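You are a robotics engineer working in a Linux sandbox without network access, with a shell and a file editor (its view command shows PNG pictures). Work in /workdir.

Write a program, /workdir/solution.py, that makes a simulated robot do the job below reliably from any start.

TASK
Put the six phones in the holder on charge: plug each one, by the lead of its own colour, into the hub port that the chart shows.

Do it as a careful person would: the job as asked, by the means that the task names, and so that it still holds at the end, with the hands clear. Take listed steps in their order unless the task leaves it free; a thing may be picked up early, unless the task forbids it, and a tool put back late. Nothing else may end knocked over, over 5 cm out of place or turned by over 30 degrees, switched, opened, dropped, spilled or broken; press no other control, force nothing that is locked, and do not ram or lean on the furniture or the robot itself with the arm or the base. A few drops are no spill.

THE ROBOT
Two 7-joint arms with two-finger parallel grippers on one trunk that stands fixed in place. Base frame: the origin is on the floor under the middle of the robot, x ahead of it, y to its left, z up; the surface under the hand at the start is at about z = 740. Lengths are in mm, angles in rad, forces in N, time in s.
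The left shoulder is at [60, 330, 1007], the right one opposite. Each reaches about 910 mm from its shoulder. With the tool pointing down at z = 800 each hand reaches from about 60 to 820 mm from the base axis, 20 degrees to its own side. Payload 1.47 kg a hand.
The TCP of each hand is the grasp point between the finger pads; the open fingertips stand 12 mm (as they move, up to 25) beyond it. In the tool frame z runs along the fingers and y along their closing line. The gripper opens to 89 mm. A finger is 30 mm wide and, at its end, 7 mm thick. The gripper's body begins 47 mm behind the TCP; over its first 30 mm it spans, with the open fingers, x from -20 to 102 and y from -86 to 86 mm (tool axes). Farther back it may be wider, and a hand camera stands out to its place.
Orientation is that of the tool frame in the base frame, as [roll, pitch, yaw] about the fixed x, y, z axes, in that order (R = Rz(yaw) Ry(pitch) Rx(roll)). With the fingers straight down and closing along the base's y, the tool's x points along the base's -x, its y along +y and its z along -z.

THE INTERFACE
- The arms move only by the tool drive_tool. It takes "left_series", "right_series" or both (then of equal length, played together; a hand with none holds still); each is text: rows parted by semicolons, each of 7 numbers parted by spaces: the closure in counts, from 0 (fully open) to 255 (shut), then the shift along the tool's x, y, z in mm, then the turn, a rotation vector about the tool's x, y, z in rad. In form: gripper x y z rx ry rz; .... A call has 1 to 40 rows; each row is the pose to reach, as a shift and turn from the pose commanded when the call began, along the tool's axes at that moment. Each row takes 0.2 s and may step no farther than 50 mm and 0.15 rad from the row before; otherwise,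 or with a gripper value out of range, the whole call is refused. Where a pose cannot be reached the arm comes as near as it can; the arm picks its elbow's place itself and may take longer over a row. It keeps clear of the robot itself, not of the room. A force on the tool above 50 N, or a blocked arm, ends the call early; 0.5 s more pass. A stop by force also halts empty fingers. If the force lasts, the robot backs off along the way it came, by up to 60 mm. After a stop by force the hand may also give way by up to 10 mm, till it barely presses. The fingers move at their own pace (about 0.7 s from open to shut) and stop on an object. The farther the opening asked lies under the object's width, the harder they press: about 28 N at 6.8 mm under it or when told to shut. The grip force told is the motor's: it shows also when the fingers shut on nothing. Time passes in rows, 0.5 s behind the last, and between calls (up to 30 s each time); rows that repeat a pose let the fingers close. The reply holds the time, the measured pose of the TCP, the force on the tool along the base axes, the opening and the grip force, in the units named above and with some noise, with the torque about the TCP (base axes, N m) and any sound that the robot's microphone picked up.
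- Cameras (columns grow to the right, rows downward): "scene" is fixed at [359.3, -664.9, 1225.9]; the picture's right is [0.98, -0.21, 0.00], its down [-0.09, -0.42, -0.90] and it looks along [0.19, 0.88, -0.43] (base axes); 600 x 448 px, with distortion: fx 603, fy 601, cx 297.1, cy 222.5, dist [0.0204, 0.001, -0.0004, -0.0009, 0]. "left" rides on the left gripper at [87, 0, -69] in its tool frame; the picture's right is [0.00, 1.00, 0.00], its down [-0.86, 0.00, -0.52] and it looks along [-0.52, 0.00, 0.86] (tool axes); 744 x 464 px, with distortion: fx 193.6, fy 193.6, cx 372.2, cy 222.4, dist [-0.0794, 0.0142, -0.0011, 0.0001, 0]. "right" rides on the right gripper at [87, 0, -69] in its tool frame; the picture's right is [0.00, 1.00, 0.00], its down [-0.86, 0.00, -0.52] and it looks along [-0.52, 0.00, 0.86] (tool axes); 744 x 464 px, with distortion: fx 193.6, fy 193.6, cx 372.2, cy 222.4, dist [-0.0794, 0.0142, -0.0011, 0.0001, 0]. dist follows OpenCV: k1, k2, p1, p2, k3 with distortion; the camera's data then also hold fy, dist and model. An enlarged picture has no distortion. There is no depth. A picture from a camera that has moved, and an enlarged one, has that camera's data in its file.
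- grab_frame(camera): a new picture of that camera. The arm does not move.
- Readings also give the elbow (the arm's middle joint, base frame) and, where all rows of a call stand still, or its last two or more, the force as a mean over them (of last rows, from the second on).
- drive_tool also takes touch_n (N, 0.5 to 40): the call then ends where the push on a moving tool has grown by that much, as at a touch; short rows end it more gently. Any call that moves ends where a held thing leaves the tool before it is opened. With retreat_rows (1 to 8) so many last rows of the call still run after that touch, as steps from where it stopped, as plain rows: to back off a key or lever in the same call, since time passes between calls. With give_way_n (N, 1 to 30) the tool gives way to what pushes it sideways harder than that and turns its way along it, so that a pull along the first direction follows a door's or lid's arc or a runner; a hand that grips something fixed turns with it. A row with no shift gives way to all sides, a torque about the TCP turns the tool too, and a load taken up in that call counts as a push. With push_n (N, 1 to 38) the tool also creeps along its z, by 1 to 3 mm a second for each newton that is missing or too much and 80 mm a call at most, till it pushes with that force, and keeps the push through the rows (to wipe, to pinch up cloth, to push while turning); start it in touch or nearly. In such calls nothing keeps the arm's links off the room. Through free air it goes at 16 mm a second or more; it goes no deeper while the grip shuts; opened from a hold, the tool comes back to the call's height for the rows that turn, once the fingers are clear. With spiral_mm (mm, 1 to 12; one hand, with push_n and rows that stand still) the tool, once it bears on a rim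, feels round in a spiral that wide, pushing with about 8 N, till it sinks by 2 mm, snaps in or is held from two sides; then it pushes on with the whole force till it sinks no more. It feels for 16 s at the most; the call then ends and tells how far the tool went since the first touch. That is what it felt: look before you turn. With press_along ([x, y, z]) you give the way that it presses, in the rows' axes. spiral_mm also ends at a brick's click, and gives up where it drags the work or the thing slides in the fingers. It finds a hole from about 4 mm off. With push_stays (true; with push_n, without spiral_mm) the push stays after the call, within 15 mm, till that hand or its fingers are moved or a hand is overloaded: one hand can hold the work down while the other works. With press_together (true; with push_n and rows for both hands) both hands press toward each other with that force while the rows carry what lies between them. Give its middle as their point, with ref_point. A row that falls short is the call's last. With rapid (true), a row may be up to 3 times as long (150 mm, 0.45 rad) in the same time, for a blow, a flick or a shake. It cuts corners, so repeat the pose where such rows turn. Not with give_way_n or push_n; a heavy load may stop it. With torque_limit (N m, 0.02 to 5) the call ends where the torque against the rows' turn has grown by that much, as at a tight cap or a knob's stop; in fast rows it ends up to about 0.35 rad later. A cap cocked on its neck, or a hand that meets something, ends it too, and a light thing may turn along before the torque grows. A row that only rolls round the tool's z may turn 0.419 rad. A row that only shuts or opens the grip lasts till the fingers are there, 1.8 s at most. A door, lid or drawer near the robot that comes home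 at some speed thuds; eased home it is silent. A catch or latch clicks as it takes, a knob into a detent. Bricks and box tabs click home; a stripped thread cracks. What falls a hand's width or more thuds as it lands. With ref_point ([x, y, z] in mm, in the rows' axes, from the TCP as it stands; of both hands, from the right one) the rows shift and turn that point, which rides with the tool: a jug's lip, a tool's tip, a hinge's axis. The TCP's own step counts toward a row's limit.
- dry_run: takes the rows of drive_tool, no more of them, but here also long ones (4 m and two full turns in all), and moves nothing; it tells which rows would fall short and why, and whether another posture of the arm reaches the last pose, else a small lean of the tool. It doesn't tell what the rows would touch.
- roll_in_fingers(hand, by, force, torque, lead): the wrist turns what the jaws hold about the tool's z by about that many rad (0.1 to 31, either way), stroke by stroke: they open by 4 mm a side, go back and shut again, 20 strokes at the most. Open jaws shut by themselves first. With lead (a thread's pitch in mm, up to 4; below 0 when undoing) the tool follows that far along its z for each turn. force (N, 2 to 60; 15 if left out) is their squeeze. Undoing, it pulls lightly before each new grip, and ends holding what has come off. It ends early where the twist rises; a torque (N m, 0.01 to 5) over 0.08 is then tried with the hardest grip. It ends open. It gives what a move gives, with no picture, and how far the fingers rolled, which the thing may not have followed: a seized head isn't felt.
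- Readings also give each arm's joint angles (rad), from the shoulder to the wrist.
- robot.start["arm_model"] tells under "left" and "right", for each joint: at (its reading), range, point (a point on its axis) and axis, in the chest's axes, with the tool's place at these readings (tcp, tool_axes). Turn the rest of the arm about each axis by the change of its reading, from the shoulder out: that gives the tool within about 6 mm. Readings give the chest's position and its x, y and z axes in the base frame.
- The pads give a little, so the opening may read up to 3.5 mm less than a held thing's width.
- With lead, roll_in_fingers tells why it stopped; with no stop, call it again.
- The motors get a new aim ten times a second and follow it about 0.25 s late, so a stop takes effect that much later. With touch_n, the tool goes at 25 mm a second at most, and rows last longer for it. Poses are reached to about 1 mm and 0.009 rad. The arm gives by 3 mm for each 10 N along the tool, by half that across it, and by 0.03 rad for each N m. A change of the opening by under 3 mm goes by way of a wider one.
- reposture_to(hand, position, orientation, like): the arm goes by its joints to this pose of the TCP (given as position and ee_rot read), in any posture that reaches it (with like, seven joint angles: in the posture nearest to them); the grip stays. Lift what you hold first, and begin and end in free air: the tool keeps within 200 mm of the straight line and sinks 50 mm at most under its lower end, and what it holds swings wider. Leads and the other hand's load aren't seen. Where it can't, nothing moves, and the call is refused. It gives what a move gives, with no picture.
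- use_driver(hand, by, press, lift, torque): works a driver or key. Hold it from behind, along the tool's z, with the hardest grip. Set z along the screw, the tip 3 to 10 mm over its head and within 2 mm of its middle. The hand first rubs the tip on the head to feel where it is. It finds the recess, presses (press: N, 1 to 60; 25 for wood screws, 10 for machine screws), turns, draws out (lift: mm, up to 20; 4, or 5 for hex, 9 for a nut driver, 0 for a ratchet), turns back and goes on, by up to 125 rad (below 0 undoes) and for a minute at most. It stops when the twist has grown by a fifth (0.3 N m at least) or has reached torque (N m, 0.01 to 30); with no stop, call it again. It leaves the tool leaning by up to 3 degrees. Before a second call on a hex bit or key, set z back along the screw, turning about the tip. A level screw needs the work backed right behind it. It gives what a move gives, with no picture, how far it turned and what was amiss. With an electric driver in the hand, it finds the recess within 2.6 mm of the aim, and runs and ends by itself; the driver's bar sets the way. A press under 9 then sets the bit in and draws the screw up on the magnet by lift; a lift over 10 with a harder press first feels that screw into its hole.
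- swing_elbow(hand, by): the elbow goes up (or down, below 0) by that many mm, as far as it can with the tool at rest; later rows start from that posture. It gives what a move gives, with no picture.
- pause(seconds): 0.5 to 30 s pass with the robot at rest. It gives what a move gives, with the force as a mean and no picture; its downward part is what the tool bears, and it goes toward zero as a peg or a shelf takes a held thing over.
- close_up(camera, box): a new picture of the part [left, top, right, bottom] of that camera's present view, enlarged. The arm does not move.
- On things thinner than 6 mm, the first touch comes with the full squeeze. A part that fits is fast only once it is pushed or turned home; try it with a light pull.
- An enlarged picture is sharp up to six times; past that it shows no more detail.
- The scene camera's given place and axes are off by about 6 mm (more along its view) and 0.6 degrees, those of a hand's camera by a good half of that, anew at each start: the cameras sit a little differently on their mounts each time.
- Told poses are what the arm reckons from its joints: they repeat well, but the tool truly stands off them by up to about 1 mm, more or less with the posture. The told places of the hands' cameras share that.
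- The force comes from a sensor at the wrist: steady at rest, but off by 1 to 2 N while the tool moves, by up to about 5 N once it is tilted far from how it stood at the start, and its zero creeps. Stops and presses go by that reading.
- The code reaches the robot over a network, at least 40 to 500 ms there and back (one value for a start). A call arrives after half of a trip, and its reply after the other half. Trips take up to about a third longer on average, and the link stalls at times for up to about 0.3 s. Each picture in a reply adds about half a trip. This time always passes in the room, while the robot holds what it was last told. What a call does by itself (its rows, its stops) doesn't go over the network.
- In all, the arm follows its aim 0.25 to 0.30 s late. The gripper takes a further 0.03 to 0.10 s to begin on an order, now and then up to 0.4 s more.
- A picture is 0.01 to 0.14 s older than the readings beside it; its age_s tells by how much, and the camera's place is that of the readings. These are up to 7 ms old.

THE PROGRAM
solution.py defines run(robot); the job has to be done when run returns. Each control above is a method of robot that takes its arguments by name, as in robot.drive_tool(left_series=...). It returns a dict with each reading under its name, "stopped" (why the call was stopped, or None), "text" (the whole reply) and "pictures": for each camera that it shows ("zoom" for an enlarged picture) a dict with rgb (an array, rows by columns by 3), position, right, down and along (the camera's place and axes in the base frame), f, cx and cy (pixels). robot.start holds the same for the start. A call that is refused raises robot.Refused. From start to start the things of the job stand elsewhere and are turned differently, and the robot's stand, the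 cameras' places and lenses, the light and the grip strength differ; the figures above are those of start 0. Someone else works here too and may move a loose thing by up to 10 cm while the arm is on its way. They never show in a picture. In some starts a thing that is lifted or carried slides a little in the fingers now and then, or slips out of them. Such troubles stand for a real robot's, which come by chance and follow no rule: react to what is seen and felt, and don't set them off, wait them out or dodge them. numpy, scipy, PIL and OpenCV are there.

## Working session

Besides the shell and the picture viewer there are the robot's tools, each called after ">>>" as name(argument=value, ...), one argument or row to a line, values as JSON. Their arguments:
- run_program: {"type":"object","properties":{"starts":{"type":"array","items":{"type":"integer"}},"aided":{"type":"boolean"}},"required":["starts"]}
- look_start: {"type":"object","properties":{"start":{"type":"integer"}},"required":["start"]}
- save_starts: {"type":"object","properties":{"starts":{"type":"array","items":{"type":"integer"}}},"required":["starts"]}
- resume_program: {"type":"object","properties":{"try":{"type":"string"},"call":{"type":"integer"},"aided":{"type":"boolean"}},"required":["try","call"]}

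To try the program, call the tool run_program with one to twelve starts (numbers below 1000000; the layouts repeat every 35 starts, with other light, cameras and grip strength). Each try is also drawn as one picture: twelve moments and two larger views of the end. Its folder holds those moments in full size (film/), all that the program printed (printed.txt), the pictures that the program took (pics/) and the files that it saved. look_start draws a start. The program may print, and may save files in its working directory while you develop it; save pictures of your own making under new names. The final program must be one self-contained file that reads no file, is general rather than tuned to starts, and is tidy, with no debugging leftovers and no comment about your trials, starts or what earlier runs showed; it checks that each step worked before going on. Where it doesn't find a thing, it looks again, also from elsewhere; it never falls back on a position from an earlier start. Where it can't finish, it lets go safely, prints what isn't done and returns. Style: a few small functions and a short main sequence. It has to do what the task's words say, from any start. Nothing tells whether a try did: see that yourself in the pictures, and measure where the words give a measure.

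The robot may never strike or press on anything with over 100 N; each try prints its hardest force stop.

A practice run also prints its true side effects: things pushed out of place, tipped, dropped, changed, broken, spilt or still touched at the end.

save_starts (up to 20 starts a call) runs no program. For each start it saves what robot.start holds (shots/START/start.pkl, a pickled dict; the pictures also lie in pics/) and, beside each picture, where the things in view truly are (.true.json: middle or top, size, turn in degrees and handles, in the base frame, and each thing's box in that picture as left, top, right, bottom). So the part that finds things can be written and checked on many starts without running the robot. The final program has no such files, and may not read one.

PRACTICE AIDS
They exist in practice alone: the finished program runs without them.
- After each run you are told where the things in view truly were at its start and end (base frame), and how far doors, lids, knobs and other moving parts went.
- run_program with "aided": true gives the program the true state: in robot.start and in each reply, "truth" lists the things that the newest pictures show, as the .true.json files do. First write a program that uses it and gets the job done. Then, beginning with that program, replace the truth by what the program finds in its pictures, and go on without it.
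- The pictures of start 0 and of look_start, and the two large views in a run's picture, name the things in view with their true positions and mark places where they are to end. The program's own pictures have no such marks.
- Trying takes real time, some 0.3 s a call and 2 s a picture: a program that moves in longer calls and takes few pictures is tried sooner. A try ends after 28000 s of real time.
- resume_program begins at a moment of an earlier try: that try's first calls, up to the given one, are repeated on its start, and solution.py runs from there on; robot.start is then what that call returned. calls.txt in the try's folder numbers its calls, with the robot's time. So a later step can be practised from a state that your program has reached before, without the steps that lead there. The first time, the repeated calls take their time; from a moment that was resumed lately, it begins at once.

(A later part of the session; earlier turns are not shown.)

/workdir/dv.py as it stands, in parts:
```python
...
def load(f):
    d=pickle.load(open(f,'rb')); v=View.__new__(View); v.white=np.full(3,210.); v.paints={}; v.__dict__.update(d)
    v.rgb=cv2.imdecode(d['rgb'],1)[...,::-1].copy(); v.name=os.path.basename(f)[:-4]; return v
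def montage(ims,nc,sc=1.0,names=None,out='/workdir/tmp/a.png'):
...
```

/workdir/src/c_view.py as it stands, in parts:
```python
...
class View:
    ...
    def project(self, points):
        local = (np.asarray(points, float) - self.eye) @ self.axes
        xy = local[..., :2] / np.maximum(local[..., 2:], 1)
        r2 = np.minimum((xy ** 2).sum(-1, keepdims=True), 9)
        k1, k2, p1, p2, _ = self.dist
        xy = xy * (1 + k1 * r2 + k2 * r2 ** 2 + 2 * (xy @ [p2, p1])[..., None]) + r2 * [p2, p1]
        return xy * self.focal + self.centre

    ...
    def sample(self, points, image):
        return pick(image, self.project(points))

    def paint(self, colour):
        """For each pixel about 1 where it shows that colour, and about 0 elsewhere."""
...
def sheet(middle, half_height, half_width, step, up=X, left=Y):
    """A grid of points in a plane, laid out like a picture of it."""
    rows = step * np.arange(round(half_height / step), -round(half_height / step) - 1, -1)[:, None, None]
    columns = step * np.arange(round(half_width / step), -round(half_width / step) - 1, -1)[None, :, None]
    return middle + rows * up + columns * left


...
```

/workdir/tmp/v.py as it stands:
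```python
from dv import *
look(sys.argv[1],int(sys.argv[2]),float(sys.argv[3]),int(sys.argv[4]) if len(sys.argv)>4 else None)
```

```bash
cd /workdir; cat src/d_bench.py src/d_hub.py src/i_seat.py
```

```text
# ---- The bench -------------------------------------------------------------------------------------------------------

def distance(points, boxes):
    """How far points lie from the nearest of some boxes; below zero within one."""
    out = np.maximum(boxes[:, 0] - points[..., None, :], points[..., None, :] - boxes[:, 1])
    return (np.linalg.norm(np.maximum(out, 0), axis=-1) + np.minimum(out.max(-1), 0)).min(-1)


def block(top, low, high):
    """A box that stands on the floor, with its sides and top given from a point."""
    return [[*(top[:2] + low), 0], top + high]


class Bench:
    """What stands on the table, as boxes: the solid things, and the arches of the finished leads."""

    def __init__(self):
        self.hub, self.heading, self.wall, self.leads, self.sounds = None, 0.0, 450.0, [], ""
        self.boxes = self.arches = np.full((1, 2, 3), -1e4)

    def update(self):
        hub, tops = self.hub, np.array([lead.phone.at for lead in self.leads]).reshape(-1, 3)
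        self.wall = hub[1] + 435
        boxes = [block(hub, [-41, -107], [31, 107, 0]), block(hub, [130, -229], [192, 229, 16]),
                 block(hub, [275, -330], [900, 900, 900]), block(hub, [-900, 435], [900, 900, 900]),
                 block(hub, [-170, -900], [900, -385, -5])]
        boxes += [block(top, [-8, -38], [8, 38, 0]) for top in tops]
        for way in (1, -1):
            if ((tops[:, 1] - hub[1]) * way > 0).sum() < len(PAINTS) / 2:
                boxes.append(block(hub + 112 * way * Y, [150, -112], [172, 112, 102]))
        for end in (end for lead in self.leads for end in lead.ends if end.done):
            boxes += [block(end.at, [-5, -8], [5, 8, 36]), block(end.at, [-2, -2], [2, 2, 75])]
        arches = [block(at, [-35, -40], [35, 40, 85]) for lead in self.leads if lead.done
                  for at in np.linspace(lead.port.at, lead.phone.at, 3)]
        self.boxes, self.arches = np.array(boxes), np.array(arches or boxes[:1])

    def landing(self, eye, point, height):
        """Where a thing of that height would lie if it shows in line with a point; None if it would hang."""
        levels = np.arange(TABLE + 70, TABLE - 0.5, -1.0)
        line = eye + (point - eye) * ((levels + height - eye[2]) / (point[2] - eye[2]))[:, None]
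        inside = np.r_[distance(line - height * Z, self.boxes) < 0, True]
        at = line[max(inside.argmax() - 1, 0)]
        resting = at[2] < TABLE + 1 + height or distance(at - (height + 2) * Z, self.boxes) < -0.5
        return at if resting and distance(np.linspace(at + 3 * Z, eye, 80), self.boxes).min() > 0 else None


# ---- Seeing the hub, the phones and the chart ------------------------------------------------------------------------

def find_hub(view):
    """Rough middle of the hub's row of ports, and how well it matches."""
    grid = sheet(np.array([560, 60, TABLE + 35]), 240, 400, 2.0)
    x, y, _ = sheet(np.zeros(3), 56, 124, 2.0).transpose(2, 0, 1)
    pattern = ((x > -40) & (x < 30) & (abs(y) < 106)).astype(np.float32)
    pattern[(abs(x) < 4) & (abs(y) < 94) & (abs(y % 34 - 17) < 7)] = -1
    return best_match(view.sample(grid, view.rgb.min(-1).astype(np.float32)), pattern, grid)


def find_socket(view, guess, kind, colour, reach):
    """The socket near a guessed place on a level face of that colour, and how well it matches."""
    half = np.array(kind.socket) / 2
    grid = sheet(guess, *(half + 1.6 + reach), 0.2)
    offsets = abs(sheet(np.zeros(3), *(half + 1.6), 0.2)[..., :2] / half)
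    pattern = ((np.linalg.norm(offsets, axis=-1) if kind is ROUND else offsets.max(-1)) > 1).astype(np.float32)
    soften = lambda image: cv2.GaussianBlur(image, (0, 0), 2.5)
    return best_match(soften(view.sample(grid, view.paint(colour))), soften(pattern), grid)


def hub_white(view, hub):
    """The colour in which a camera shows the white top of the hub."""
    pixels = view.sample(sheet(hub - 5 * X, 28, 96, 2.0), view.rgb).reshape(-1, 3).astype(float)
    return np.median(pixels[pixels.sum(1) >= np.median(pixels.sum(1))], axis=0)


def fit_ports(views, hub):
    """The camera's mount and the hub's place and turn that agree best with the ports in several views."""
    seen = []
    for view in views:
        rough, _ = hub_near(view, hub)
        for port in PORTS:
            at, score = find_socket(view, rough + port, WIDE, "white", 7)
            if score > 0.8:
                seen.append((view, port, view.project(at), np.linalg.norm(at - view.eye) / view.focal[0]))
    need(len(seen) >= 9, "the hub's ports are not to be seen")

    def misses(v):
        off = [(view.place(v[:6]).project(v[6:9] + turn(Z * v[9]) @ port) - pixel) * scale / 0.3
               for view, port, pixel, scale in seen]
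        return np.r_[np.ravel(off), v[:3] / 2.5, v[3:6] / 0.005, (v[6:9] - hub) / [30, 30, 0.8], v[9]]

    fit = least_squares(misses, np.r_[np.zeros(6), hub, 0], loss="soft_l1", x_scale="jac")
    note('ports', len(seen), np.round(fit.x, 3), 'rms', np.std(fit.fun[:2 * len(seen)]) * 0.3) #DEV
    return fit.x[:6], fit.x[6:9], fit.x[9]


def hub_near(view, hub):
    """The middle of the row of ports near a guessed place."""
    grid = sheet(hub, 24, 116, 0.5)
    x, y, _ = sheet(np.zeros(3), 8, 100, 0.5).transpose(2, 0, 1)
    pattern = 1 - ((abs(x) < 3.3) & (abs(y % 34 - 17) < 7.1)).astype(np.float32)
    return best_match(view.sample(grid, view.paint("white")), pattern, grid)


def crossing(sightings):
    """The point nearest to the lines from some eyes through some points, and how far it lies from them."""
    across = np.array([np.eye(3) - np.outer(unit(at - eye), unit(at - eye)) for eye, at in sightings])
    eyes = np.array([eye for eye, _ in sightings])
    point = np.linalg.solve(across.sum(0), np.einsum("nij,nj->i", across, eyes))
    return point, np.linalg.norm(np.einsum("nij,nj->ni", across, point - eyes), axis=1).max()


def phone_socket(view, hub, colour):
    """The socket in the top of the phone of that colour: its place at a guessed height, its kind and its score."""
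    grid = sheet(hub + [160, 0, 95], 55, 290, 1.0)
    x, y, _ = abs(sheet(np.zeros(3), 10, 22, 1.0)).transpose(2, 0, 1)
    pattern = ((x < 5.5) & ((x > 2.5) | (y > 4))).astype(np.float32)
    paint = view.sample(grid, view.paint(colour)) * view.shows(grid)
    top = grid.reshape(-1, 3)[cv2.filter2D(paint, -1, pattern - 0.7 * (x > 8)).argmax()]
    return max(((*find_socket(view, top, kind, colour, [4, 28]), kind) for kind in (FLAT, ROUND)), key=lambda s: s[1])


def find_phones(views, hub):
    """Place and kind of the socket of each phone that two views agree on."""
    phones = {}
    for colour in PAINTS:
        seen = [(view.eye, *phone_socket(view, hub, colour)) for view in views]
        seen = sorted((s for s in seen if s[2] > 0.85), key=lambda s: -s[2])
        for first, second in itertools.combinations(seen, 2):
            at, miss = crossing([first[:2], second[:2]])
            if miss < 1 and 70 < at[2] - hub[2] < 120:
                phones[colour] = at, first[3]
                note('phone', colour, np.round(at - hub, 1), first[3].name, round(miss, 2), round(first[2], 2), round(second[2], 2)) #DEV
                break
    return phones


def chart_digits(view):
    """The six digits of the chart: the mask of each, and the pixels on the line that leads to it."""
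    light = cv2.GaussianBlur(view.rgb.max(-1), (0, 0), 0.8).astype(np.float32)
    paper = cv2.morphologyEx(light, cv2.MORPH_CLOSE, np.ones((25, 25), np.uint8))
    _, labels, stats, _ = cv2.connectedComponentsWithStats((light < 0.55 * paper).astype(np.uint8))
    digits = []
    for label, (left, top, width, height, area) in enumerate(stats):
        box = np.s_[top:top + height, left:left + width]
        if 0.5 < width / height < 0.95 and 0.3 < area / (width * height) < 0.8 and paper[box].min() > 0.6 * paper.max():
            line = sheet(np.array([left + width / 2, top - 0.5 * height]), 0.15 * height, 0.3 * height, 1, Y[:2], X[:2])
            digits.append(((labels[box] == label).astype(np.float32), line))
    digits = sorted(digits, key=lambda digit: -len(digit[0]))[:6]
    return digits if len(digits) == 6 and len(digits[5][0]) > 0.8 * len(digits[0][0]) else None


def read_chart(chart, hub_view, ports):
    """The port for each colour: the one whose printed digit matches that at the end of the colour's line."""
    digits = chart_digits(chart)
    if digits is None:
        return None
    ink = 255 - hub_view.rgb.max(-1).astype(np.float32)
    printed = [hub_view.sample(sheet(port - 23 * X, 14, 11, 0.4), ink) for port in ports]
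    glyphs = [np.pad(cv2.resize(mask, (round(44 * mask.shape[1] / len(mask)), 44)), 4) for mask, _ in digits]
    alike = np.array([[cv2.matchTemplate(p, glyph, cv2.TM_CCOEFF_NORMED).max() for p in printed] for glyph in glyphs])
    tinted = np.array([[np.percentile(pick(chart.paint(colour), line), 90) * (colour != "white") for _, line in digits]
                       for colour in PAINTS])
    port_of, digit_of = (linear_sum_assignment(-table)[1] for table in (alike, tinted))
    note('chart', np.round(alike[range(6), port_of], 2), np.round(tinted[range(6), digit_of], 2), port_of[digit_of] + 1) #DEV
    if np.median(alike[range(6), port_of]) < 0.65 or np.sort(tinted[range(6), digit_of])[1] < 0.4:
        return None
    return dict(zip(PAINTS, ports[port_of[digit_of]]))


# ---- Plugging in -----------------------------------------------------------------------------------------------------

def over(end, height, aside=0.0):
    """The TCP's pose that holds an end's plug upright, with its tip so high over its socket or a place beside that."""
    held = end.hand.held
    R = seated(end).axes @ held.axes.T
    return end.at + aside + height * Z - R @ (held.at + held.kind.tip * held.axes[:, 0]), R


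def depth(end):
    """How far the plug's tip is below the rim of its socket."""
    return (over(end, 0)[0] - end.hand.p)[2]


def sight_held(hand):
    """Looks how the plug sits in the fingers, as far as that shows across the line of sight."""
    held = hand.held
    plug = held._replace(at=hand.p + hand.R @ held.at, axes=hand.R @ held.axes)
    view = hand.look(around(middle_of(plug), 14, 14, 24))
    shift, score = sideways_shift(view, plug)
    dump(f'{tag()}_held_{held.colour}', view, plugs=[plug._replace(at=plug.at + shift)], guess=plug); note('held', round(score, 2), 'moved', np.round(shift, 1), truth_of(view, plug)) #DEV
    if score > 0.35:
        hand.held = held._replace(at=held.at + hand.R.T @ shift)


def feel_held(end, side):
    """Touches the plug's tip on the face beside its socket, which tells how it sits along the line of sight."""
    hand, aside = end.hand, side * (-14 * X if end.kind is WIDE else 12 * end.hand.sign * Y)
    hand.move(*over(end, 8, aside), step=20, rest=1)
    hand.move(*over(end, -10, aside), step=2, touch_n=3)
    note('poke', round(depth(end), 1), (hand.stopped or '')[:30]) #DEV
    need(hand.stopped, "the face round its socket is not to be felt")
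    sight = middle_of(hand.held) - hand.camera[0]
    hand.held = hand.held._replace(at=hand.held.at + sight * depth(end) / (hand.R @ sight)[2])


def sight_socket(end):
    """Looks past the held plug where its socket is; tells whether that shows free."""
    end.hand.move(*over(end, 22), step=20, rest=1)
    view = end.hand.look(around(end.at + 15 * Z, 10, 14, 22))
    at, score = find_socket(view, end.at, end.kind, end.face, [7, 4])
    dump(f'{tag()}_socket_{end.colour}', view, socket=at); note('socket', np.round(at - end.at, 1), round(score, 2), 'HIDDEN' * (score < 0.75)) #DEV
    if score > 0.4 + 0.05 * np.linalg.norm(at - end.at):
        end.at = at
    return score > 0.75


def sweep(end):
    """Wipes a cable that lies over the socket backward with the plug's tip."""
    for height, ahead in ((8, -20), (2, -20)):
        end.hand.move(*over(end, height, ahead * X), step=10)
    end.hand.move(*over(end, 2, 9 * X), step=4, touch_n=3)
    end.hand.move(*over(end, 2), step=5)


def regrip(hand, higher):
    """Takes hold of a standing plug anew, somewhat higher."""
    place, held = hand.p + higher * Z, hand.held
    release(hand)
    for _ in range(2):
        hand.move(place)
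    hand.held = held._replace(at=held.at + higher * held.axes[:, 0])
    hand.move(opening=0, rest=1)


def push_home(end, snapped):
    """Feels for the socket under the plug and pushes it in, with a new grip if need be."""
    hand = end.hand
    hand.move(*over(end, -2), step=2, touch_n=3)
    note('rim', round(depth(end), 1), (hand.stopped or '')[:30]) #DEV
    if depth(end) > -1.8:
        hand.move(push_n=18, press_along=(hand.R.T @ -Z).tolist(), rest=2, spiral_mm=2.5)
        note('SEAT', end, round(depth(end), 1), 'snap' * snapped(), [v for k, v in hand.reply.items() if 'first touch' in k], (hand.stopped or '')[30:90]) #DEV
    if not snapped() and 3.5 < depth(end) < end.kind.tip + 16:
        regrip(hand, 4)
        note('AGAIN', hand.width) #DEV
        if not snapped():
            hand.move(hand.p - 18 * Z, step=1.5, touch_n=22)
    if snapped(): note('SNAPPED') #DEV


def hover(end):
    """The pose over a socket from which the held plug shows against a dark ground."""
    return over(end, 85 if end.kind is WIDE else 58)


def carry(end):
    """Takes an end's plug to where it hovers, in a posture that gets down from there, best with the lead inward."""
    hand, (p, R) = end.hand, hover(end)
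    goals = hand.glide(hand.choices(over(end, -end.kind.tip)[0], R), R, p, p - 30 * X)
    inward = [q for q in goals if (hand.sign * hand.chain.forward(np.linspace(hand.q, q, 9))[1][:, 1, 0]).max() < 0.7]
    if not inward: note('OUTWARD', end, hand.q, *goals) #DEV
    return hand.travel(p - 30 * X, R, inward) or hand.travel(p - 30 * X, R, goals) or bring(end, p - 30 * X, R)


def seat(end, side):
    """Plugs in a plug that hovers over its socket; tells whether it sits."""
    hand = end.hand
    hand.move(*hover(end), step=15)
    sight_held(hand)
    free = sight_socket(end)
    feel_held(end, side)
    if not free:
        sweep(end)
    if free or sight_socket(end):
        hand.move(*over(end, 5), rest=1)
    else:
        sweep(end)
    above, before = over(end, 12), len(hand.bench.sounds)
    snapped = lambda: "snap" in hand.bench.sounds[before:]
    attempt(push_home, end, snapped)
    dump(f'{tag()}_seated_{end.colour}', view := hand.look(around(end.at + 15 * Z, 10, 14, 20))); note(truth_of(view, end)) #DEV
    if not snapped():
        hand.move(*above, step=8)
        need(hand.firm, "a plug slipped in the fingers")
    return snapped()


def withdraw(hand):
    """Draws the fingers level off a standing plug, so as not to lift its lead, and then back out of its way."""
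    for shift in ([-40, 0, 4], [-25, 0, 35]):
        hand.move(hand.p + shift, step=12)
    away = np.minimum(hand.bench.hub + [-50, 0, 180] - hand.p, [-60, 0, 80]) * [1, 0, 1]
    for share, dip in itertools.product((1, 0.6), (0, 0.4, 0.8, 1.1)):
        place, R = hand.p + share * away, turn(Y * dip) @ hand.R
        if hand.reaches(place, R, hand.q, 10) and hand.glide([hand.q], R, place):
            note('withdraw', hand.side, share, dip) #DEV
            return hand.move(place, R, step=20)
    note('SHORT withdraw') #DEV


def confirm(end):
    """Looks whether a seated plug still sits, if a pop has been heard since it last did."""
    bench = end.hand.bench
    if end.done and end.pops < bench.sounds.count("pop") and not end.hand.held:
        end.done, end.pops = sits(end.hand, end), bench.sounds.count("pop")
        bench.update()
        need(end.done, "its plug came out again")


def plug_in(lead):
    """Plugs in the lead's next plug, which its hand holds, and lets go of it."""
    end = lead.loose[0]
    hand = end.hand
    clear = lambda: make_way(lead) if hand.other.held else park(hand.other)
    clear()
    need(hand.firm and carry(end), "its socket is out of reach")
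    clear()
    confirm(lead.port)
    end.done = need(hand.firm and (seat(end, 1) or seat(end, -1)), "its plug does not go in")
    end.pops = hand.bench.sounds.count("pop")
    release(hand)
    attempt(withdraw, hand)
    hand.bench.update()
    confirm(end)


def unplug(end):
    """Takes a wide plug out of the hub again, so that its lead can be lifted by it."""
    hand, plug = end.hand, seated(end)
    p, R = air_pose(plug)
    before = p + [-35, 0, 5]
    park(hand.other)
    hand.move(opening=plug.kind.width + 6)
    goals = hand.glide(hand.choices(p, R), R, before)
    gets_to = lambda place: hand.travel(place, R, hand.glide(goals, R, place))
    need(any(gets_to(before + z * Z) for z in (100, 150, 50)), "its port is out of reach")
    above = hand.p
    for place in (before, p):
        hand.move(place, R, step=15, rest=1)
    end.done = False
    hand.bench.update()
    close_on(hand, plug)
    hand.move(p + 16 * Z, step=4)
    hand.move(above, step=25)
```

View /workdir/tmp/a.png

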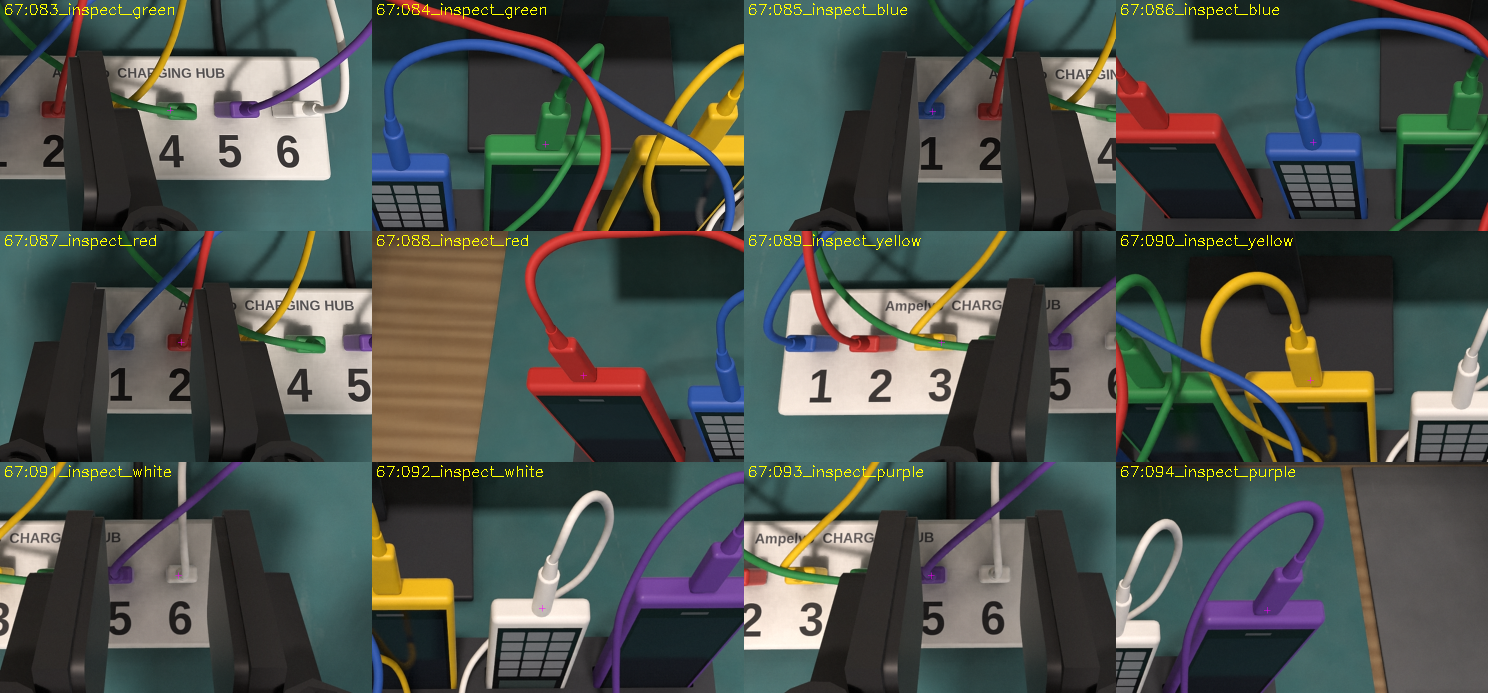

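```bash
cd /workdir; export PYTHONPATH=$PYTHONPATH:/workdir:/workdir/tmp; cat dv.py | head -60; cat > tmp/q1.py <<'E'
from dv import *
import glob
for f in ['runs/032_start67/089_inspect_yellow.pkl']+sorted(glob.glob('runs/032_start64/*inspect_yellow.pkl'))[:1]+sorted(glob.glob('runs/032_start84/*inspect_purple.pkl'))[:1]:
    v=load(f)
    body=L.sheet(v.socket+20*L.Z,6,3,1.0,L.Z,L.Y)
    print(f, v.white, v.eye-v.socket, v.sample(body,v.rgb).reshape(-1,3)[::12].tolist())
E
python3 tmp/q1.py; python3 tmp/v.py "032_start67/089_inspect_* 032_start64/*inspect_yel* 032_start84/*inspect_pur* 032_start57/*inspect_red*" 4 0.5
```

```text
import pickle, glob, sys, os, numpy as np, cv2, importlib.util
sys.path.insert(0,'/workdir')
src=''.join(open(f).read() for f in ['/workdir/src/a_head.py','/workdir/src/dev.py']+sorted(glob.glob('/workdir/src/[b-y]_*.py')))
os.path.exists('/workdir/tmp/lib.py') and open('/workdir/tmp/lib.py').read()==src or open('/workdir/tmp/lib.py','w').write(src)
sys.path.insert(0,'/workdir/tmp')
from lib import *
import lib
np.set_printoptions(precision=2,suppress=True,linewidth=170)
def load(f):
    d=pickle.load(open(f,'rb')); v=View.__new__(View); v.white=np.full(3,210.); v.paints={}; v.__dict__.update(d)
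    v.rgb=cv2.imdecode(d['rgb'],1)[...,::-1].copy(); v.name=os.path.basename(f)[:-4]; return v
def montage(ims,nc,sc=1.0,names=None,out='/workdir/tmp/a.png'):
    H=max(i.shape[0] for i in ims); W=max(i.shape[1] for i in ims); t=[]
    for k,i in enumerate(ims):
        if i.ndim==2: i=np.dstack([i]*3)
        c=np.zeros((H,W,3),np.uint8); c[:i.shape[0],:i.shape[1]]=i
        c=cv2.resize(c,None,fx=sc,fy=sc,interpolation=cv2.INTER_AREA if sc<1 else cv2.INTER_CUBIC)
        if names: cv2.putText(c,str(names[k]),(3,14),0,0.5,(255,255,0),1)
        t.append(c)
    while len(t)%nc: t.append(np.zeros_like(t[0]))
    cv2.imwrite(out,np.vstack([np.hstack(t[j:j+nc]) for j in range(0,len(t),nc)])[...,::-1])
def show(files,nc,sc):
    vs=[load(f) for f in files]; montage([v.rgb for v in vs],nc,sc,[v.name for v in vs])
def calib(v,d,side):
    m,h,W=pickle.load(open('/workdir/tmp/cal.pkl','rb'))[d,side]; v.white=W; v.place(m); v.hub=h; return v
def draw(v,plug,im=None,col=(255,0,255)):
    im=v.rgb.copy() if im is None else im
    pts,_=outline(v,plug)
    for u in v.project(plug.at+np.vstack([pts,[[plug.kind.tip,0,0]]])@plug.axes.T): cv2.circle(im,tuple(np.round(u*16).astype(int)),16,col,-1,cv2.LINE_AA,4)
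    return im
KINDS={k.name:k for k in (WIDE,FLAT,ROUND,CABLE)}
def P(t): return Plug(t[0],KINDS[t[1]],*t[2:])
def drawn(f):
    v=load(f); im=v.rgb.copy()
    for t in [t for t in getattr(v,"plugs",[]) if t[1]!="cable"]: draw(v,P(t),im)
    if hasattr(v,'socket'): cv2.drawMarker(im,tuple(np.round(v.project(v.socket)).astype(int)),(255,0,255),0,12)
    return im
def look(pat,nc,sc,crop=None):
    fs=sorted(f for p in pat.split() for f in glob.glob('/workdir/runs/'+p+'.pkl'))
    montage([drawn(f)[:,crop:744-crop] if crop else drawn(f) for f in fs],nc,sc,[f.split('/')[-2].split('start')[1]+':'+os.path.basename(f)[:-4] for f in fs])Traceback (most recent call last):
  File "/workdir/tmp/q1.py", line 5, in <module>
    body=L.sheet(v.socket+20*L.Z,6,3,1.0,L.Z,L.Y)
         ^
NameError: name 'L' is not defined
```

```bash
cd /workdir; export PYTHONPATH=$PYTHONPATH:/workdir:/workdir/tmp; sed -i 's/L\.//g' tmp/q1.py; python3 tmp/q1.py; python3 - <<'E'
from dv import *
import glob
fs=['runs/032_start67/089_inspect_yellow.pkl']+sorted(glob.glob('runs/032_start64/*inspect_yellow.pkl'))[:1]+sorted(glob.glob('runs/032_start84/*inspect_purple.pkl'))[:1]+sorted(glob.glob('runs/032_start57/*inspect_red.pkl'))[:1]
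ims=[]
for f in fs:
    v=load(f); u=v.project(v.socket+15*Z).astype(int)
    c=f.split('_')[-1][:-4]
    sl=np.s_[u[1]-60:u[1]+60,u[0]-60:u[0]+60]
    ims+=[v.rgb[sl],(v.paint(c)[sl]*255).astype(np.uint8)]
montage(ims,4,3)
E
```

```text
runs/032_start67/089_inspect_yellow.pkl [255. 242. 230.] [ -1.06 -90.73 324.26] [[71, 150, 83], [60, 138, 73], [66, 145, 78], [71, 150, 84], [52, 129, 67], [58, 137, 72], [62, 140, 75], [68, 147, 81]]
runs/032_start64/079_inspect_yellow.pkl [213. 208. 201.] [ -1.7  -85.28 332.34] [[135, 129, 109], [132, 115, 77], [130, 114, 77], [126, 108, 73], [132, 115, 80], [132, 117, 78], [132, 115, 78], [134, 118, 80]]
runs/032_start84/085_inspect_purple.pkl [214. 192. 169.] [ -2.91 -20.43 334.02] [[37, 31, 27], [54, 51, 45], [54, 52, 44], [40, 33, 28], [52, 39, 53], [53, 49, 46], [53, 50, 44], [37, 33, 28]]
```

View /workdir/tmp/a.png

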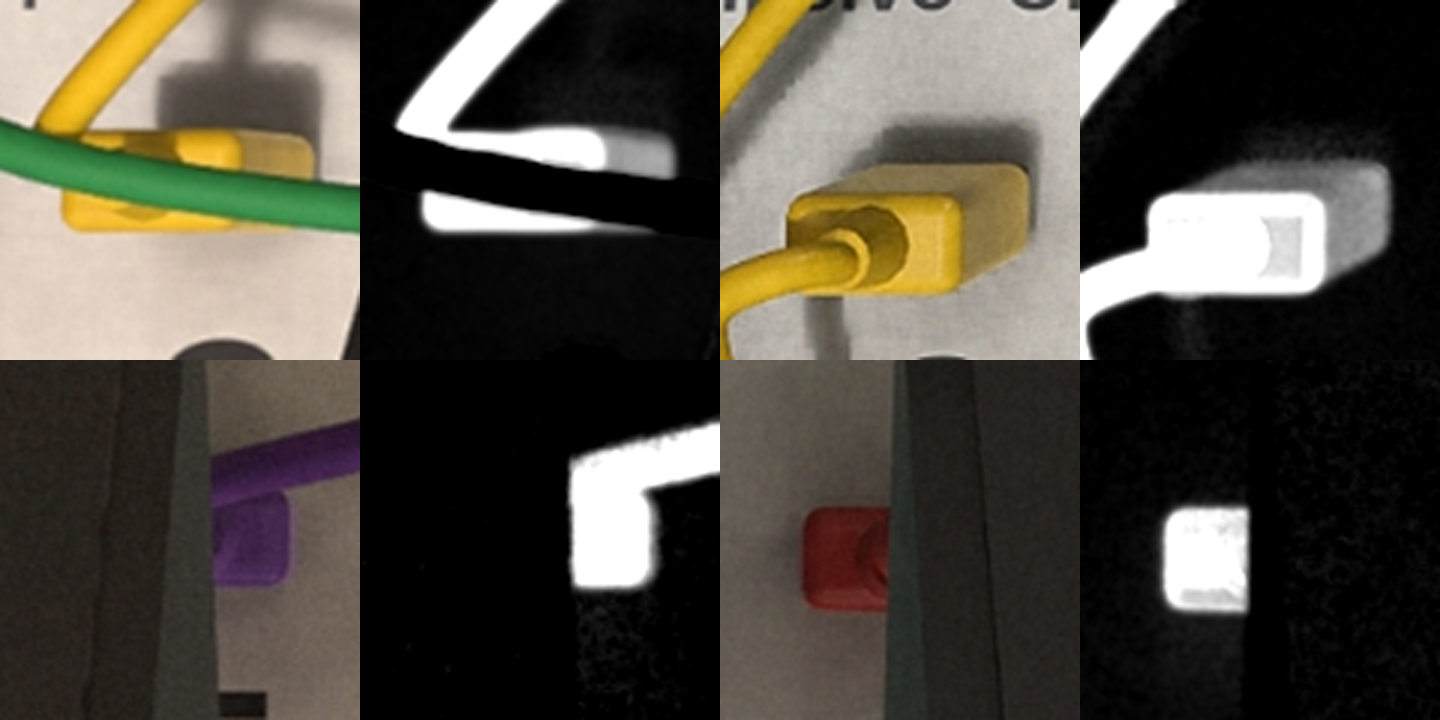

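```bash
cd /workdir; grep -n -m3 -B6 -A8 -E "leant|ran into" runs/032_start51/log.txt | cut -c1-420 | head -40; ls runs/032_start51 | grep -v pkl; cat runs/032_start51/printed.txt
```

```text
1-  repo r t=2.7 rt=4 p=[ 438.2 -190.5 1022.3] err=[ 0.2  0.  -0.3] [-0. -0. -0.] F=[0. 0. 0.] w=88.8 q=[ 0.31 -0.33  0.05  2.24 -0.01  1.13 -1.21] [ 0.01  0.   -0.01  0.   -0.01  0.    0.01] 
2-  repo r t=4.4 rt=6 p=[ 421.5 -235.8 1032.2] err=[ 0.3 -0.1  0.3] [-0. -0. -0.] F=[0.1 0.2 0. ] w=88.8 q=[ 0.24 -0.48  0.03  2.35 -0.02  1.13 -0.51] [ 0. -0.  0.  0. -0. -0.  0.] 
3-  repo r t=6.1 rt=7 p=[ 400.4 -276.3 1035.2] err=[ 0.4 -0.3  0.2] [-0.  0. -0.] F=[ 0.1  0.  -0.2] w=88.8 q=[ 0.17 -0.62  0.01  2.45 -0.03  1.12  0.19] [ 0.01 -0.   -0.01  0.   -0.01 -0.    0.01] 
4:SETBACK the arm ran into something
5:  repo l t=10.2 rt=14 p=[500.2 152.9 934.4] err=[ 0.1 -0.2  0.2] [-0. -0.  0.] F=[0.3 0.2 0.1] w=88.8 q=[ 0.22 -0.19  0.13  2.52  0.91  0.37 -2.13] [-0.03  0.    0.02 -0.    0.    0.01 -0.  ]  the left forearm leant on something, up to 11 N:  stops so far: 1
6-  repo l t=12.1 rt=16 p=[466.1 114.6 882.2] err=[-0.3  0.6  0.4] [ 0. -0. -0.] F=[-0.1 -0.6 -0.1] w=88.8 q=[ 0.09  0.11  0.77  2.44  1.7  -0.45 -1.47] [-0.01  0.01  0.01 -0.01  0.01 -0.01 -0.02]  stops so far: 1
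7-  repo l t=13.2 rt=19 p=[444.4 103.  870.9] err=[-0.2 -0.2  0.6] [-0. -0.  0.] F=[-0.1 -0.5  0.2] w=88.8 q=[ 0.02  0.3   0.95  2.27  1.93 -0.71 -1.27] [-0.  0.  0. -0. -0.  0. -0.]  stops so far: 1
8-  repo l t=15.9 rt=24 p=[464.   52.9 858.5] err=[ 0.1 -0.3 -0. ] [ 0. -0. -0.] F=[-0.6 -1.  -0.5] w=88.8 q=[ 1.12  0.61 -0.03  2.44  1.13 -1.13 -0.08] [ 0.   -0.   -0.01 -0.    0.    0.    0.  ]  stops so far: 1
9-  repo l t=18.9 rt=30 p=[512.9  65.2 870.5] err=[ 0.   1.2 -0.1] [-0.  0.  0.] F=[ 0.  -1.2 -0.2] w=88.8 q=[ 0.75  0.13 -0.14  2.51  0.36 -0.13 -1.16] [-0.01  0.01  0.05 -0.02  0.22  0.   -0.2 ]  stops so far: 1
10-  repo l t=21.0 rt=34 p=[528.4  82.5 891. ] err=[0.2 0.3 0.2] [-0.  0.  0.] F=[ 0.2 -0.3  0.1] w=88.8 q=[ 0.52  0.14 -0.05  2.2   0.16  0.55 -2.2 ] [ 0.02  0.   -0.02 -0.    0.    0.   -0.01]  stops so far: 1
11-  repo l t=22.4 rt=36 p=[534.5  94.8 902.5] err=[ 0.3 -0.  -0.5] [-0.    0.01  0.  ] F=[-0.1 -0.5  0. ] w=88.8 q=[ 0.5   0.21 -0.02  2.   -0.05  0.85 -2.63] [-0.01  0.    0.01 -0.    0.    0.01 -0.  ]  stops so far: 1
12-ports 18 [ -2.41   1.83  -2.1    0.    -0.     0.   543.74  29.35 775.2   -0.  ] rms 0.06600329092108648
13-  repo l t=25.0 rt=42 p=[571.5 100.1 913.4] err=[ 0.2 -0.6  0. ] [-0. -0. -0.] F=[ 0.  -0.1 -0.2] w=88.8 q=[ 0.51  0.22 -0.05  1.99 -0.2   0.73 -1.73] [-0.01 -0.    0.01 -0.   -0.    0.    0.  ]  stops so far: 1
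calls.txt
film
film.png
log.txt
pics
printed.txt
solution.py
```

```bash
cd /workdir; grep -l "leant" runs/0{2,3}*/log.txt | tr '\n' ' '; echo; grep -h -c "" runs/032_start51/calls.txt; head -30 runs/032_start51/calls.txt | cut -c1-250
```

```text
runs/021_start41/log.txt runs/021_start45/log.txt runs/021_start46/log.txt runs/023_start58/log.txt runs/026_start58/log.txt runs/032_start51/log.txt 
618
1 2.7 s reposture_to
2 4.4 s reposture_to
3 6.1 s reposture_to
4 8.2 s reposture_to
5 10.2 s reposture_to
6 12.1 s reposture_to
7 13.2 s reposture_to
8 13.4 s close_up
9 15.9 s reposture_to
10 16.1 s close_up
11 18.9 s reposture_to
12 21.0 s reposture_to
13 22.4 s reposture_to
14 22.5 s close_up
15 25.0 s reposture_to
16 26.9 s reposture_to
17 28.8 s reposture_to
18 30.8 s reposture_to
19 30.9 s close_up
20 33.8 s reposture_to
21 35.4 s reposture_to
22 35.6 s close_up
23 38.3 s reposture_to
24 39.8 s reposture_to
25 41.4 s reposture_to
26 42.9 s reposture_to
27 44.2 s reposture_to
28 45.6 s reposture_to
29 47.9 s reposture_to
30 49.4 s reposture_to
```

```bash
cd /workdir; export PYTHONPATH=$PYTHONPATH:/workdir:/workdir/tmp; ls runs/032_start51/film runs/032_start51/pics | head -20; for r in 021_start41 021_start45 021_start46 023_start58 026_start58; do grep -m1 -B2 "leant" runs/$r/log.txt | cut -c1-330; echo; done; python3 - <<'E'
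import pickle,numpy as np
for n in range(35):
    s=pickle.load(open(f'/workdir/shots/{n}/start.pkl','rb'))
    print(n,np.round(s['left_position']),np.round(s['left_joint angles'],2),np.round(s['left_elbow']),'|',np.round(s['right_position']))
E
```

```text
runs/032_start51/film:
00_0s.png
01_49s.png
02_85s.png
03_138s.png
04_194s.png
05_291s.png
06_395s.png
07_540s.png
08_635s.png
09_778s.png
10_865s.png
11_1010s.png

runs/032_start51/pics:
000_left.json
000_left.png
000_right.json
000_right.png
000_scene.json
  repo l t=659.1 rt=1253 p=[ 684.5  314.  1079. ] err=[ 0.  -0.2 -0.6] [0. 0. 0.] F=[ 0.4 -0.1 -0.2] w=13.2 q=[ 0.59  0.1  -0.53  1.86 -0.32  0.61 -2.54] [ 0.12  0.01 -0.12  0.    0.02 -0.   -0.02] 
  move l t=662.4 rt=1258 p=[ 684.8  314.4 1260. ] err=[0.3 0.2 0.4] [ 0. -0.  0.] F=[ 0.5  0.2 -0.5] w=13.2 q=[ 0.6   0.18 -0.58  1.26 -0.13  1.12 -2.74] {} 
  move l t=665.6 rt=1264 p=[ 560.4  218.6 1255.9] err=[22.5  8.6 -3.7] [ 0.   -0.   -0.02] F=[ 0.5  0.  -0.3] w=13.2 q=[ 0.78 -0.21 -0.33  1.65 -0.52  1.24 -2.35] {} stopped in row 13 (left hand): the arm was blocked (forearm on something outside); the commanded pose is now the measured one the left forearm leant on something, u

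  repo l t=591.4 rt=1212 p=[518.2 319.7 916. ] err=[ 0.3 -0.2 -0.1] [ 0.  0. -0.] F=[-0.7 -0.6  0.3] w=29.6 q=[-0.88 -0.14  0.86  2.35  0.31  0.72  2.44] [-0.05 -0.01  0.05 -0.    0.02  0.01 -0.01] 
grip flat Grip(way=1, lean=0.21, roll=0)
  move l t=592.8 rt=1213 p=[517.3 318.  813.4] err=[-0.6 -1.9  2.3] [-0.    0.   -0.01] F=[-0.7  0.   0. ] w=29.6 q=[-0.82  0.19  0.79  2.45 -0.08  0.38  2.7 ] {}  the left forearm leant on something, up to 30 N: 

  repo l t=801.6 rt=1510 p=[ 681.5  324.  1079.7] err=[-0.6 -0.4  0. ] [ 0. -0.  0.] F=[-0.4  0.5  0.2] w=16.0 q=[ 0.67  0.09 -0.63  1.88 -0.29  0.6  -2.58] [ 0.12  0.01 -0.13  0.    0.03 -0.01 -0.02] 
  move l t=804.8 rt=1514 p=[ 682.7  324.2 1259.6] err=[ 0.6 -0.2 -0.1] [-0. -0.  0.] F=[-0.3  0.5 -0.7] w=16.0 q=[ 0.67  0.18 -0.68  1.28 -0.1   1.12 -2.78] {} 
  move l t=807.9 rt=1519 p=[ 559.2  218.1 1254.3] err=[20.7  9.  -5.4] [ 0.01 -0.01 -0.01] F=[-0.2  0.2  0. ] w=16.0 q=[ 0.87 -0.22 -0.4   1.65 -0.55  1.25 -2.32] {} stopped in row 13 (left hand): the arm was blocked (forearm on something outside); the commanded pose is now the measured one the left forearm leant on something, u

SETBACK the arm ran into something
===== red hand_over 1 615.3 call 417
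  move r t=616.2 rt=899 p=[ 400.1 -280.6 1034.2] err=  F=[ 0.2 -0.1 -0.5] w=49.9 q=[ 0.15 -0.63  0.02  2.46 -0.02  1.12  0.17] {}  the left forearm leant on something, up to 36 N:  hardest press of base, trunk or arm so far: 40 N stops so far: 1

right_joint angles: [0.161, -0.628, 0.003, 2.461, -0.035, 1.114, 0.176]
right_elbow: [-67.9, -350.1, 1275.0]
the left forearm leant on something, up to 50 N

0 [ 406.  346. 1082.] [-1.75 -1.21  0.83  2.04  0.85  1.99  2.18] [ 145.   80. 1144.] | [ 505.  -23. 1060.]
1 [ 573.  329. 1009.] [-0.76  0.18  0.83  1.77 -0.14  1.25 -3.04] [ 149.  361. 1289.] | [ 432. -165. 1017.]
2 [ 446.  294. 1012.] [-1.   -0.54  0.9   2.2   0.43  1.32  2.86] [  28.  205. 1275.] | [ 382.  -80. 1090.]
3 [ 382.  260. 1092.] [-0.02 -0.51  0.17  2.15  0.08  1.49 -3.02] [ -37.  319. 1288.] | [ 438. -151.  995.]
4 [ 495.  263. 1018.] [ 0.07 -0.13  0.08  2.03  0.01  1.24 -3.  ] [  74.  325. 1304.] | [ 442. -138. 1011.]
5 [ 492.  294. 1005.] [ 1.47  1.09 -1.99  2.    0.96  1.71  2.46] [ 133.   86. 1161.] | [ 378. -102. 1095.]
6 [ 406.  222. 1046.] [ 0.1  -0.4   0.17  2.2   0.07  1.34 -2.9 ] [  -8.  328. 1297.] | [ 434. -162.  995.]
7 [ 542.  280. 1041.] [ 0.04  0.02  0.06  1.8  -0.    1.32 -3.04] [ 118.  324. 1299.] | [ 441. -138. 1040.]
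8 [ 430.  172. 1041.] [ 0.18 -0.27  0.19  2.1   0.05  1.31 -2.78] [  31.  325. 1303.] | [ 540. -233.  993.]
9 [ 401.  309. 1053.] [ 0.35 -0.48 -0.23  2.24 -0.11  1.38 -2.97] [ -21.  372. 1290.] | [ 448. -118. 1018.]
10 [ 488.  217. 1039.] [ 0.38 -0.12 -0.12  1.97 -0.01  1.3  -2.87] [  77.  330. 1304.] | [ 379.  -96. 1074.]
11 [ 483.  212. 1078.] [ 0.42 -0.14 -0.13  1.87 -0.02  1.41 -2.86] [  74.  332. 1304.] | [ 440. -144. 1046.]
12 [ 431.  316. 1040.] [-0.97 -0.57  0.79  2.18  0.4   1.4   2.8 ] [  19.  203. 1273.] | [ 460.  -51. 1012.]
13 [ 359.  293. 1092.] [-0.84 -0.8   0.6   2.19  0.42  1.65  2.78] [ -38.  176. 1242.] | [460. -53. 989.]
14 [ 471.  378. 1054.] [-0.59 -0.25  0.42  2.02  0.1   1.34  2.94] [  51.  298. 1303.] | [ 461.  -38. 1007.]
15 [ 382.  261. 1084.] [ 0.4  -0.51 -0.14  2.18 -0.07  1.47 -2.86] [ -27.  375. 1288.] | [ 457.  -70. 1035.]
16 [ 411.  213. 1047.] [ 0.1  -0.38  0.18  2.18  0.07  1.34 -2.88] [-1.000e+00  3.270e+02  1.298e+03] | [ 374. -116. 1096.]
17 [ 445.  259. 1034.] [ 0.94 -0.38 -0.64  2.14 -0.23  1.32 -2.75] [  44.  405. 1295.] | [ 470. -138. 1008.]
18 [ 542.  291. 1028.] [ 0.04  0.02  0.04  1.85 -0.    1.28 -3.06] [ 117.  326. 1299.] | [ 448. -116. 1030.]
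19 [ 510.  250. 1031.] [ 0.79 -0.09 -0.59  1.94 -0.05  1.28 -2.92] [  93.  338. 1303.] | [ 449. -113.  997.]
20 [ 417.  259. 1033.] [-0.04 -0.4   0.2   2.23  0.08  1.3  -3.02] [  -5.  317. 1297.] | [ 366. -139. 1096.]
21 [ 443.  301. 1064.] [ 1.95  0.66 -2.22  2.05  0.51  1.53  2.74] [  42.  171. 1258.] | [ 446. -123. 1008.]
22 [ 506.  327. 1018.] [-0.83 -0.15  0.79  2.01  0.11  1.24  3.06] [  82.  299. 1302.] | [ 382. -568. 1075.]
23 [ 518.  338. 1032.] [ 1.7   0.3  -1.87  1.92  0.3   1.32  2.89] [ 100.  252. 1291.] | [ 373. -119. 1084.]
24 [ 453.  282. 1013.] [ 0.58 -0.3  -0.41  2.19 -0.13  1.23 -2.91] [  38.  370. 1301.] | [ 388.  -53. 1089.]
25 [ 482.  365. 1038.] [-0.92 -0.26  0.74  2.03  0.18  1.31  2.9 ] [  65.  278. 1300.] | [ 450. -109. 1056.]
26 [ 425.  323. 1016.] [ 0.79 -0.49 -0.64  2.27 -0.3   1.29 -2.85] [  11.  424. 1285.] | [ 462.  -12. 1072.]
27 [ 463.  265. 1025.] [ 0.61 -0.26 -0.4   2.12 -0.1   1.26 -2.89] [  49.  362. 1303.] | [ 449. -113. 1010.]
28 [505. 221. 988.] [ 0.19 -0.05  0.05  2.04  0.    1.15 -2.9 ] [  96.  320. 1302.] | [ 452. -100.  991.]
29 [ 499.  365. 1042.] [ 1.2   1.14 -2.06  1.87  0.99  1.86  2.27] [ 196.  108. 1151.] | [ 458.  -66. 1022.]
30 [ 451.  320. 1032.] [ 0.84 -0.4  -0.69  2.15 -0.26  1.32 -2.88] [  34.  409. 1293.] | [ 462.  -31. 1032.]
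31 [ 477.  224. 1077.] [ 0.15 -0.17  0.09  1.91  0.02  1.4  -2.9 ] [  62.  325. 1305.] | [ 449. -114. 1055.]
32 [ 454.  240. 1010.] [-0.1  -0.25  0.29  2.17  0.08  1.22 -2.98] [  37.  312. 1303.] | [ 379.  -98. 1091.]
33 [497. 332. 999.] [-0.63 -0.16  0.59  2.09  0.09  1.18  3.06] [  75.  305. 1303.] | [ 444. -129. 1035.]
34 [ 546.  305. 1052.] [-1.73 -0.51  1.47  1.74  0.51  1.47  2.81] [ 133.  202. 1266.] | [ 448. -115. 1020.]
```

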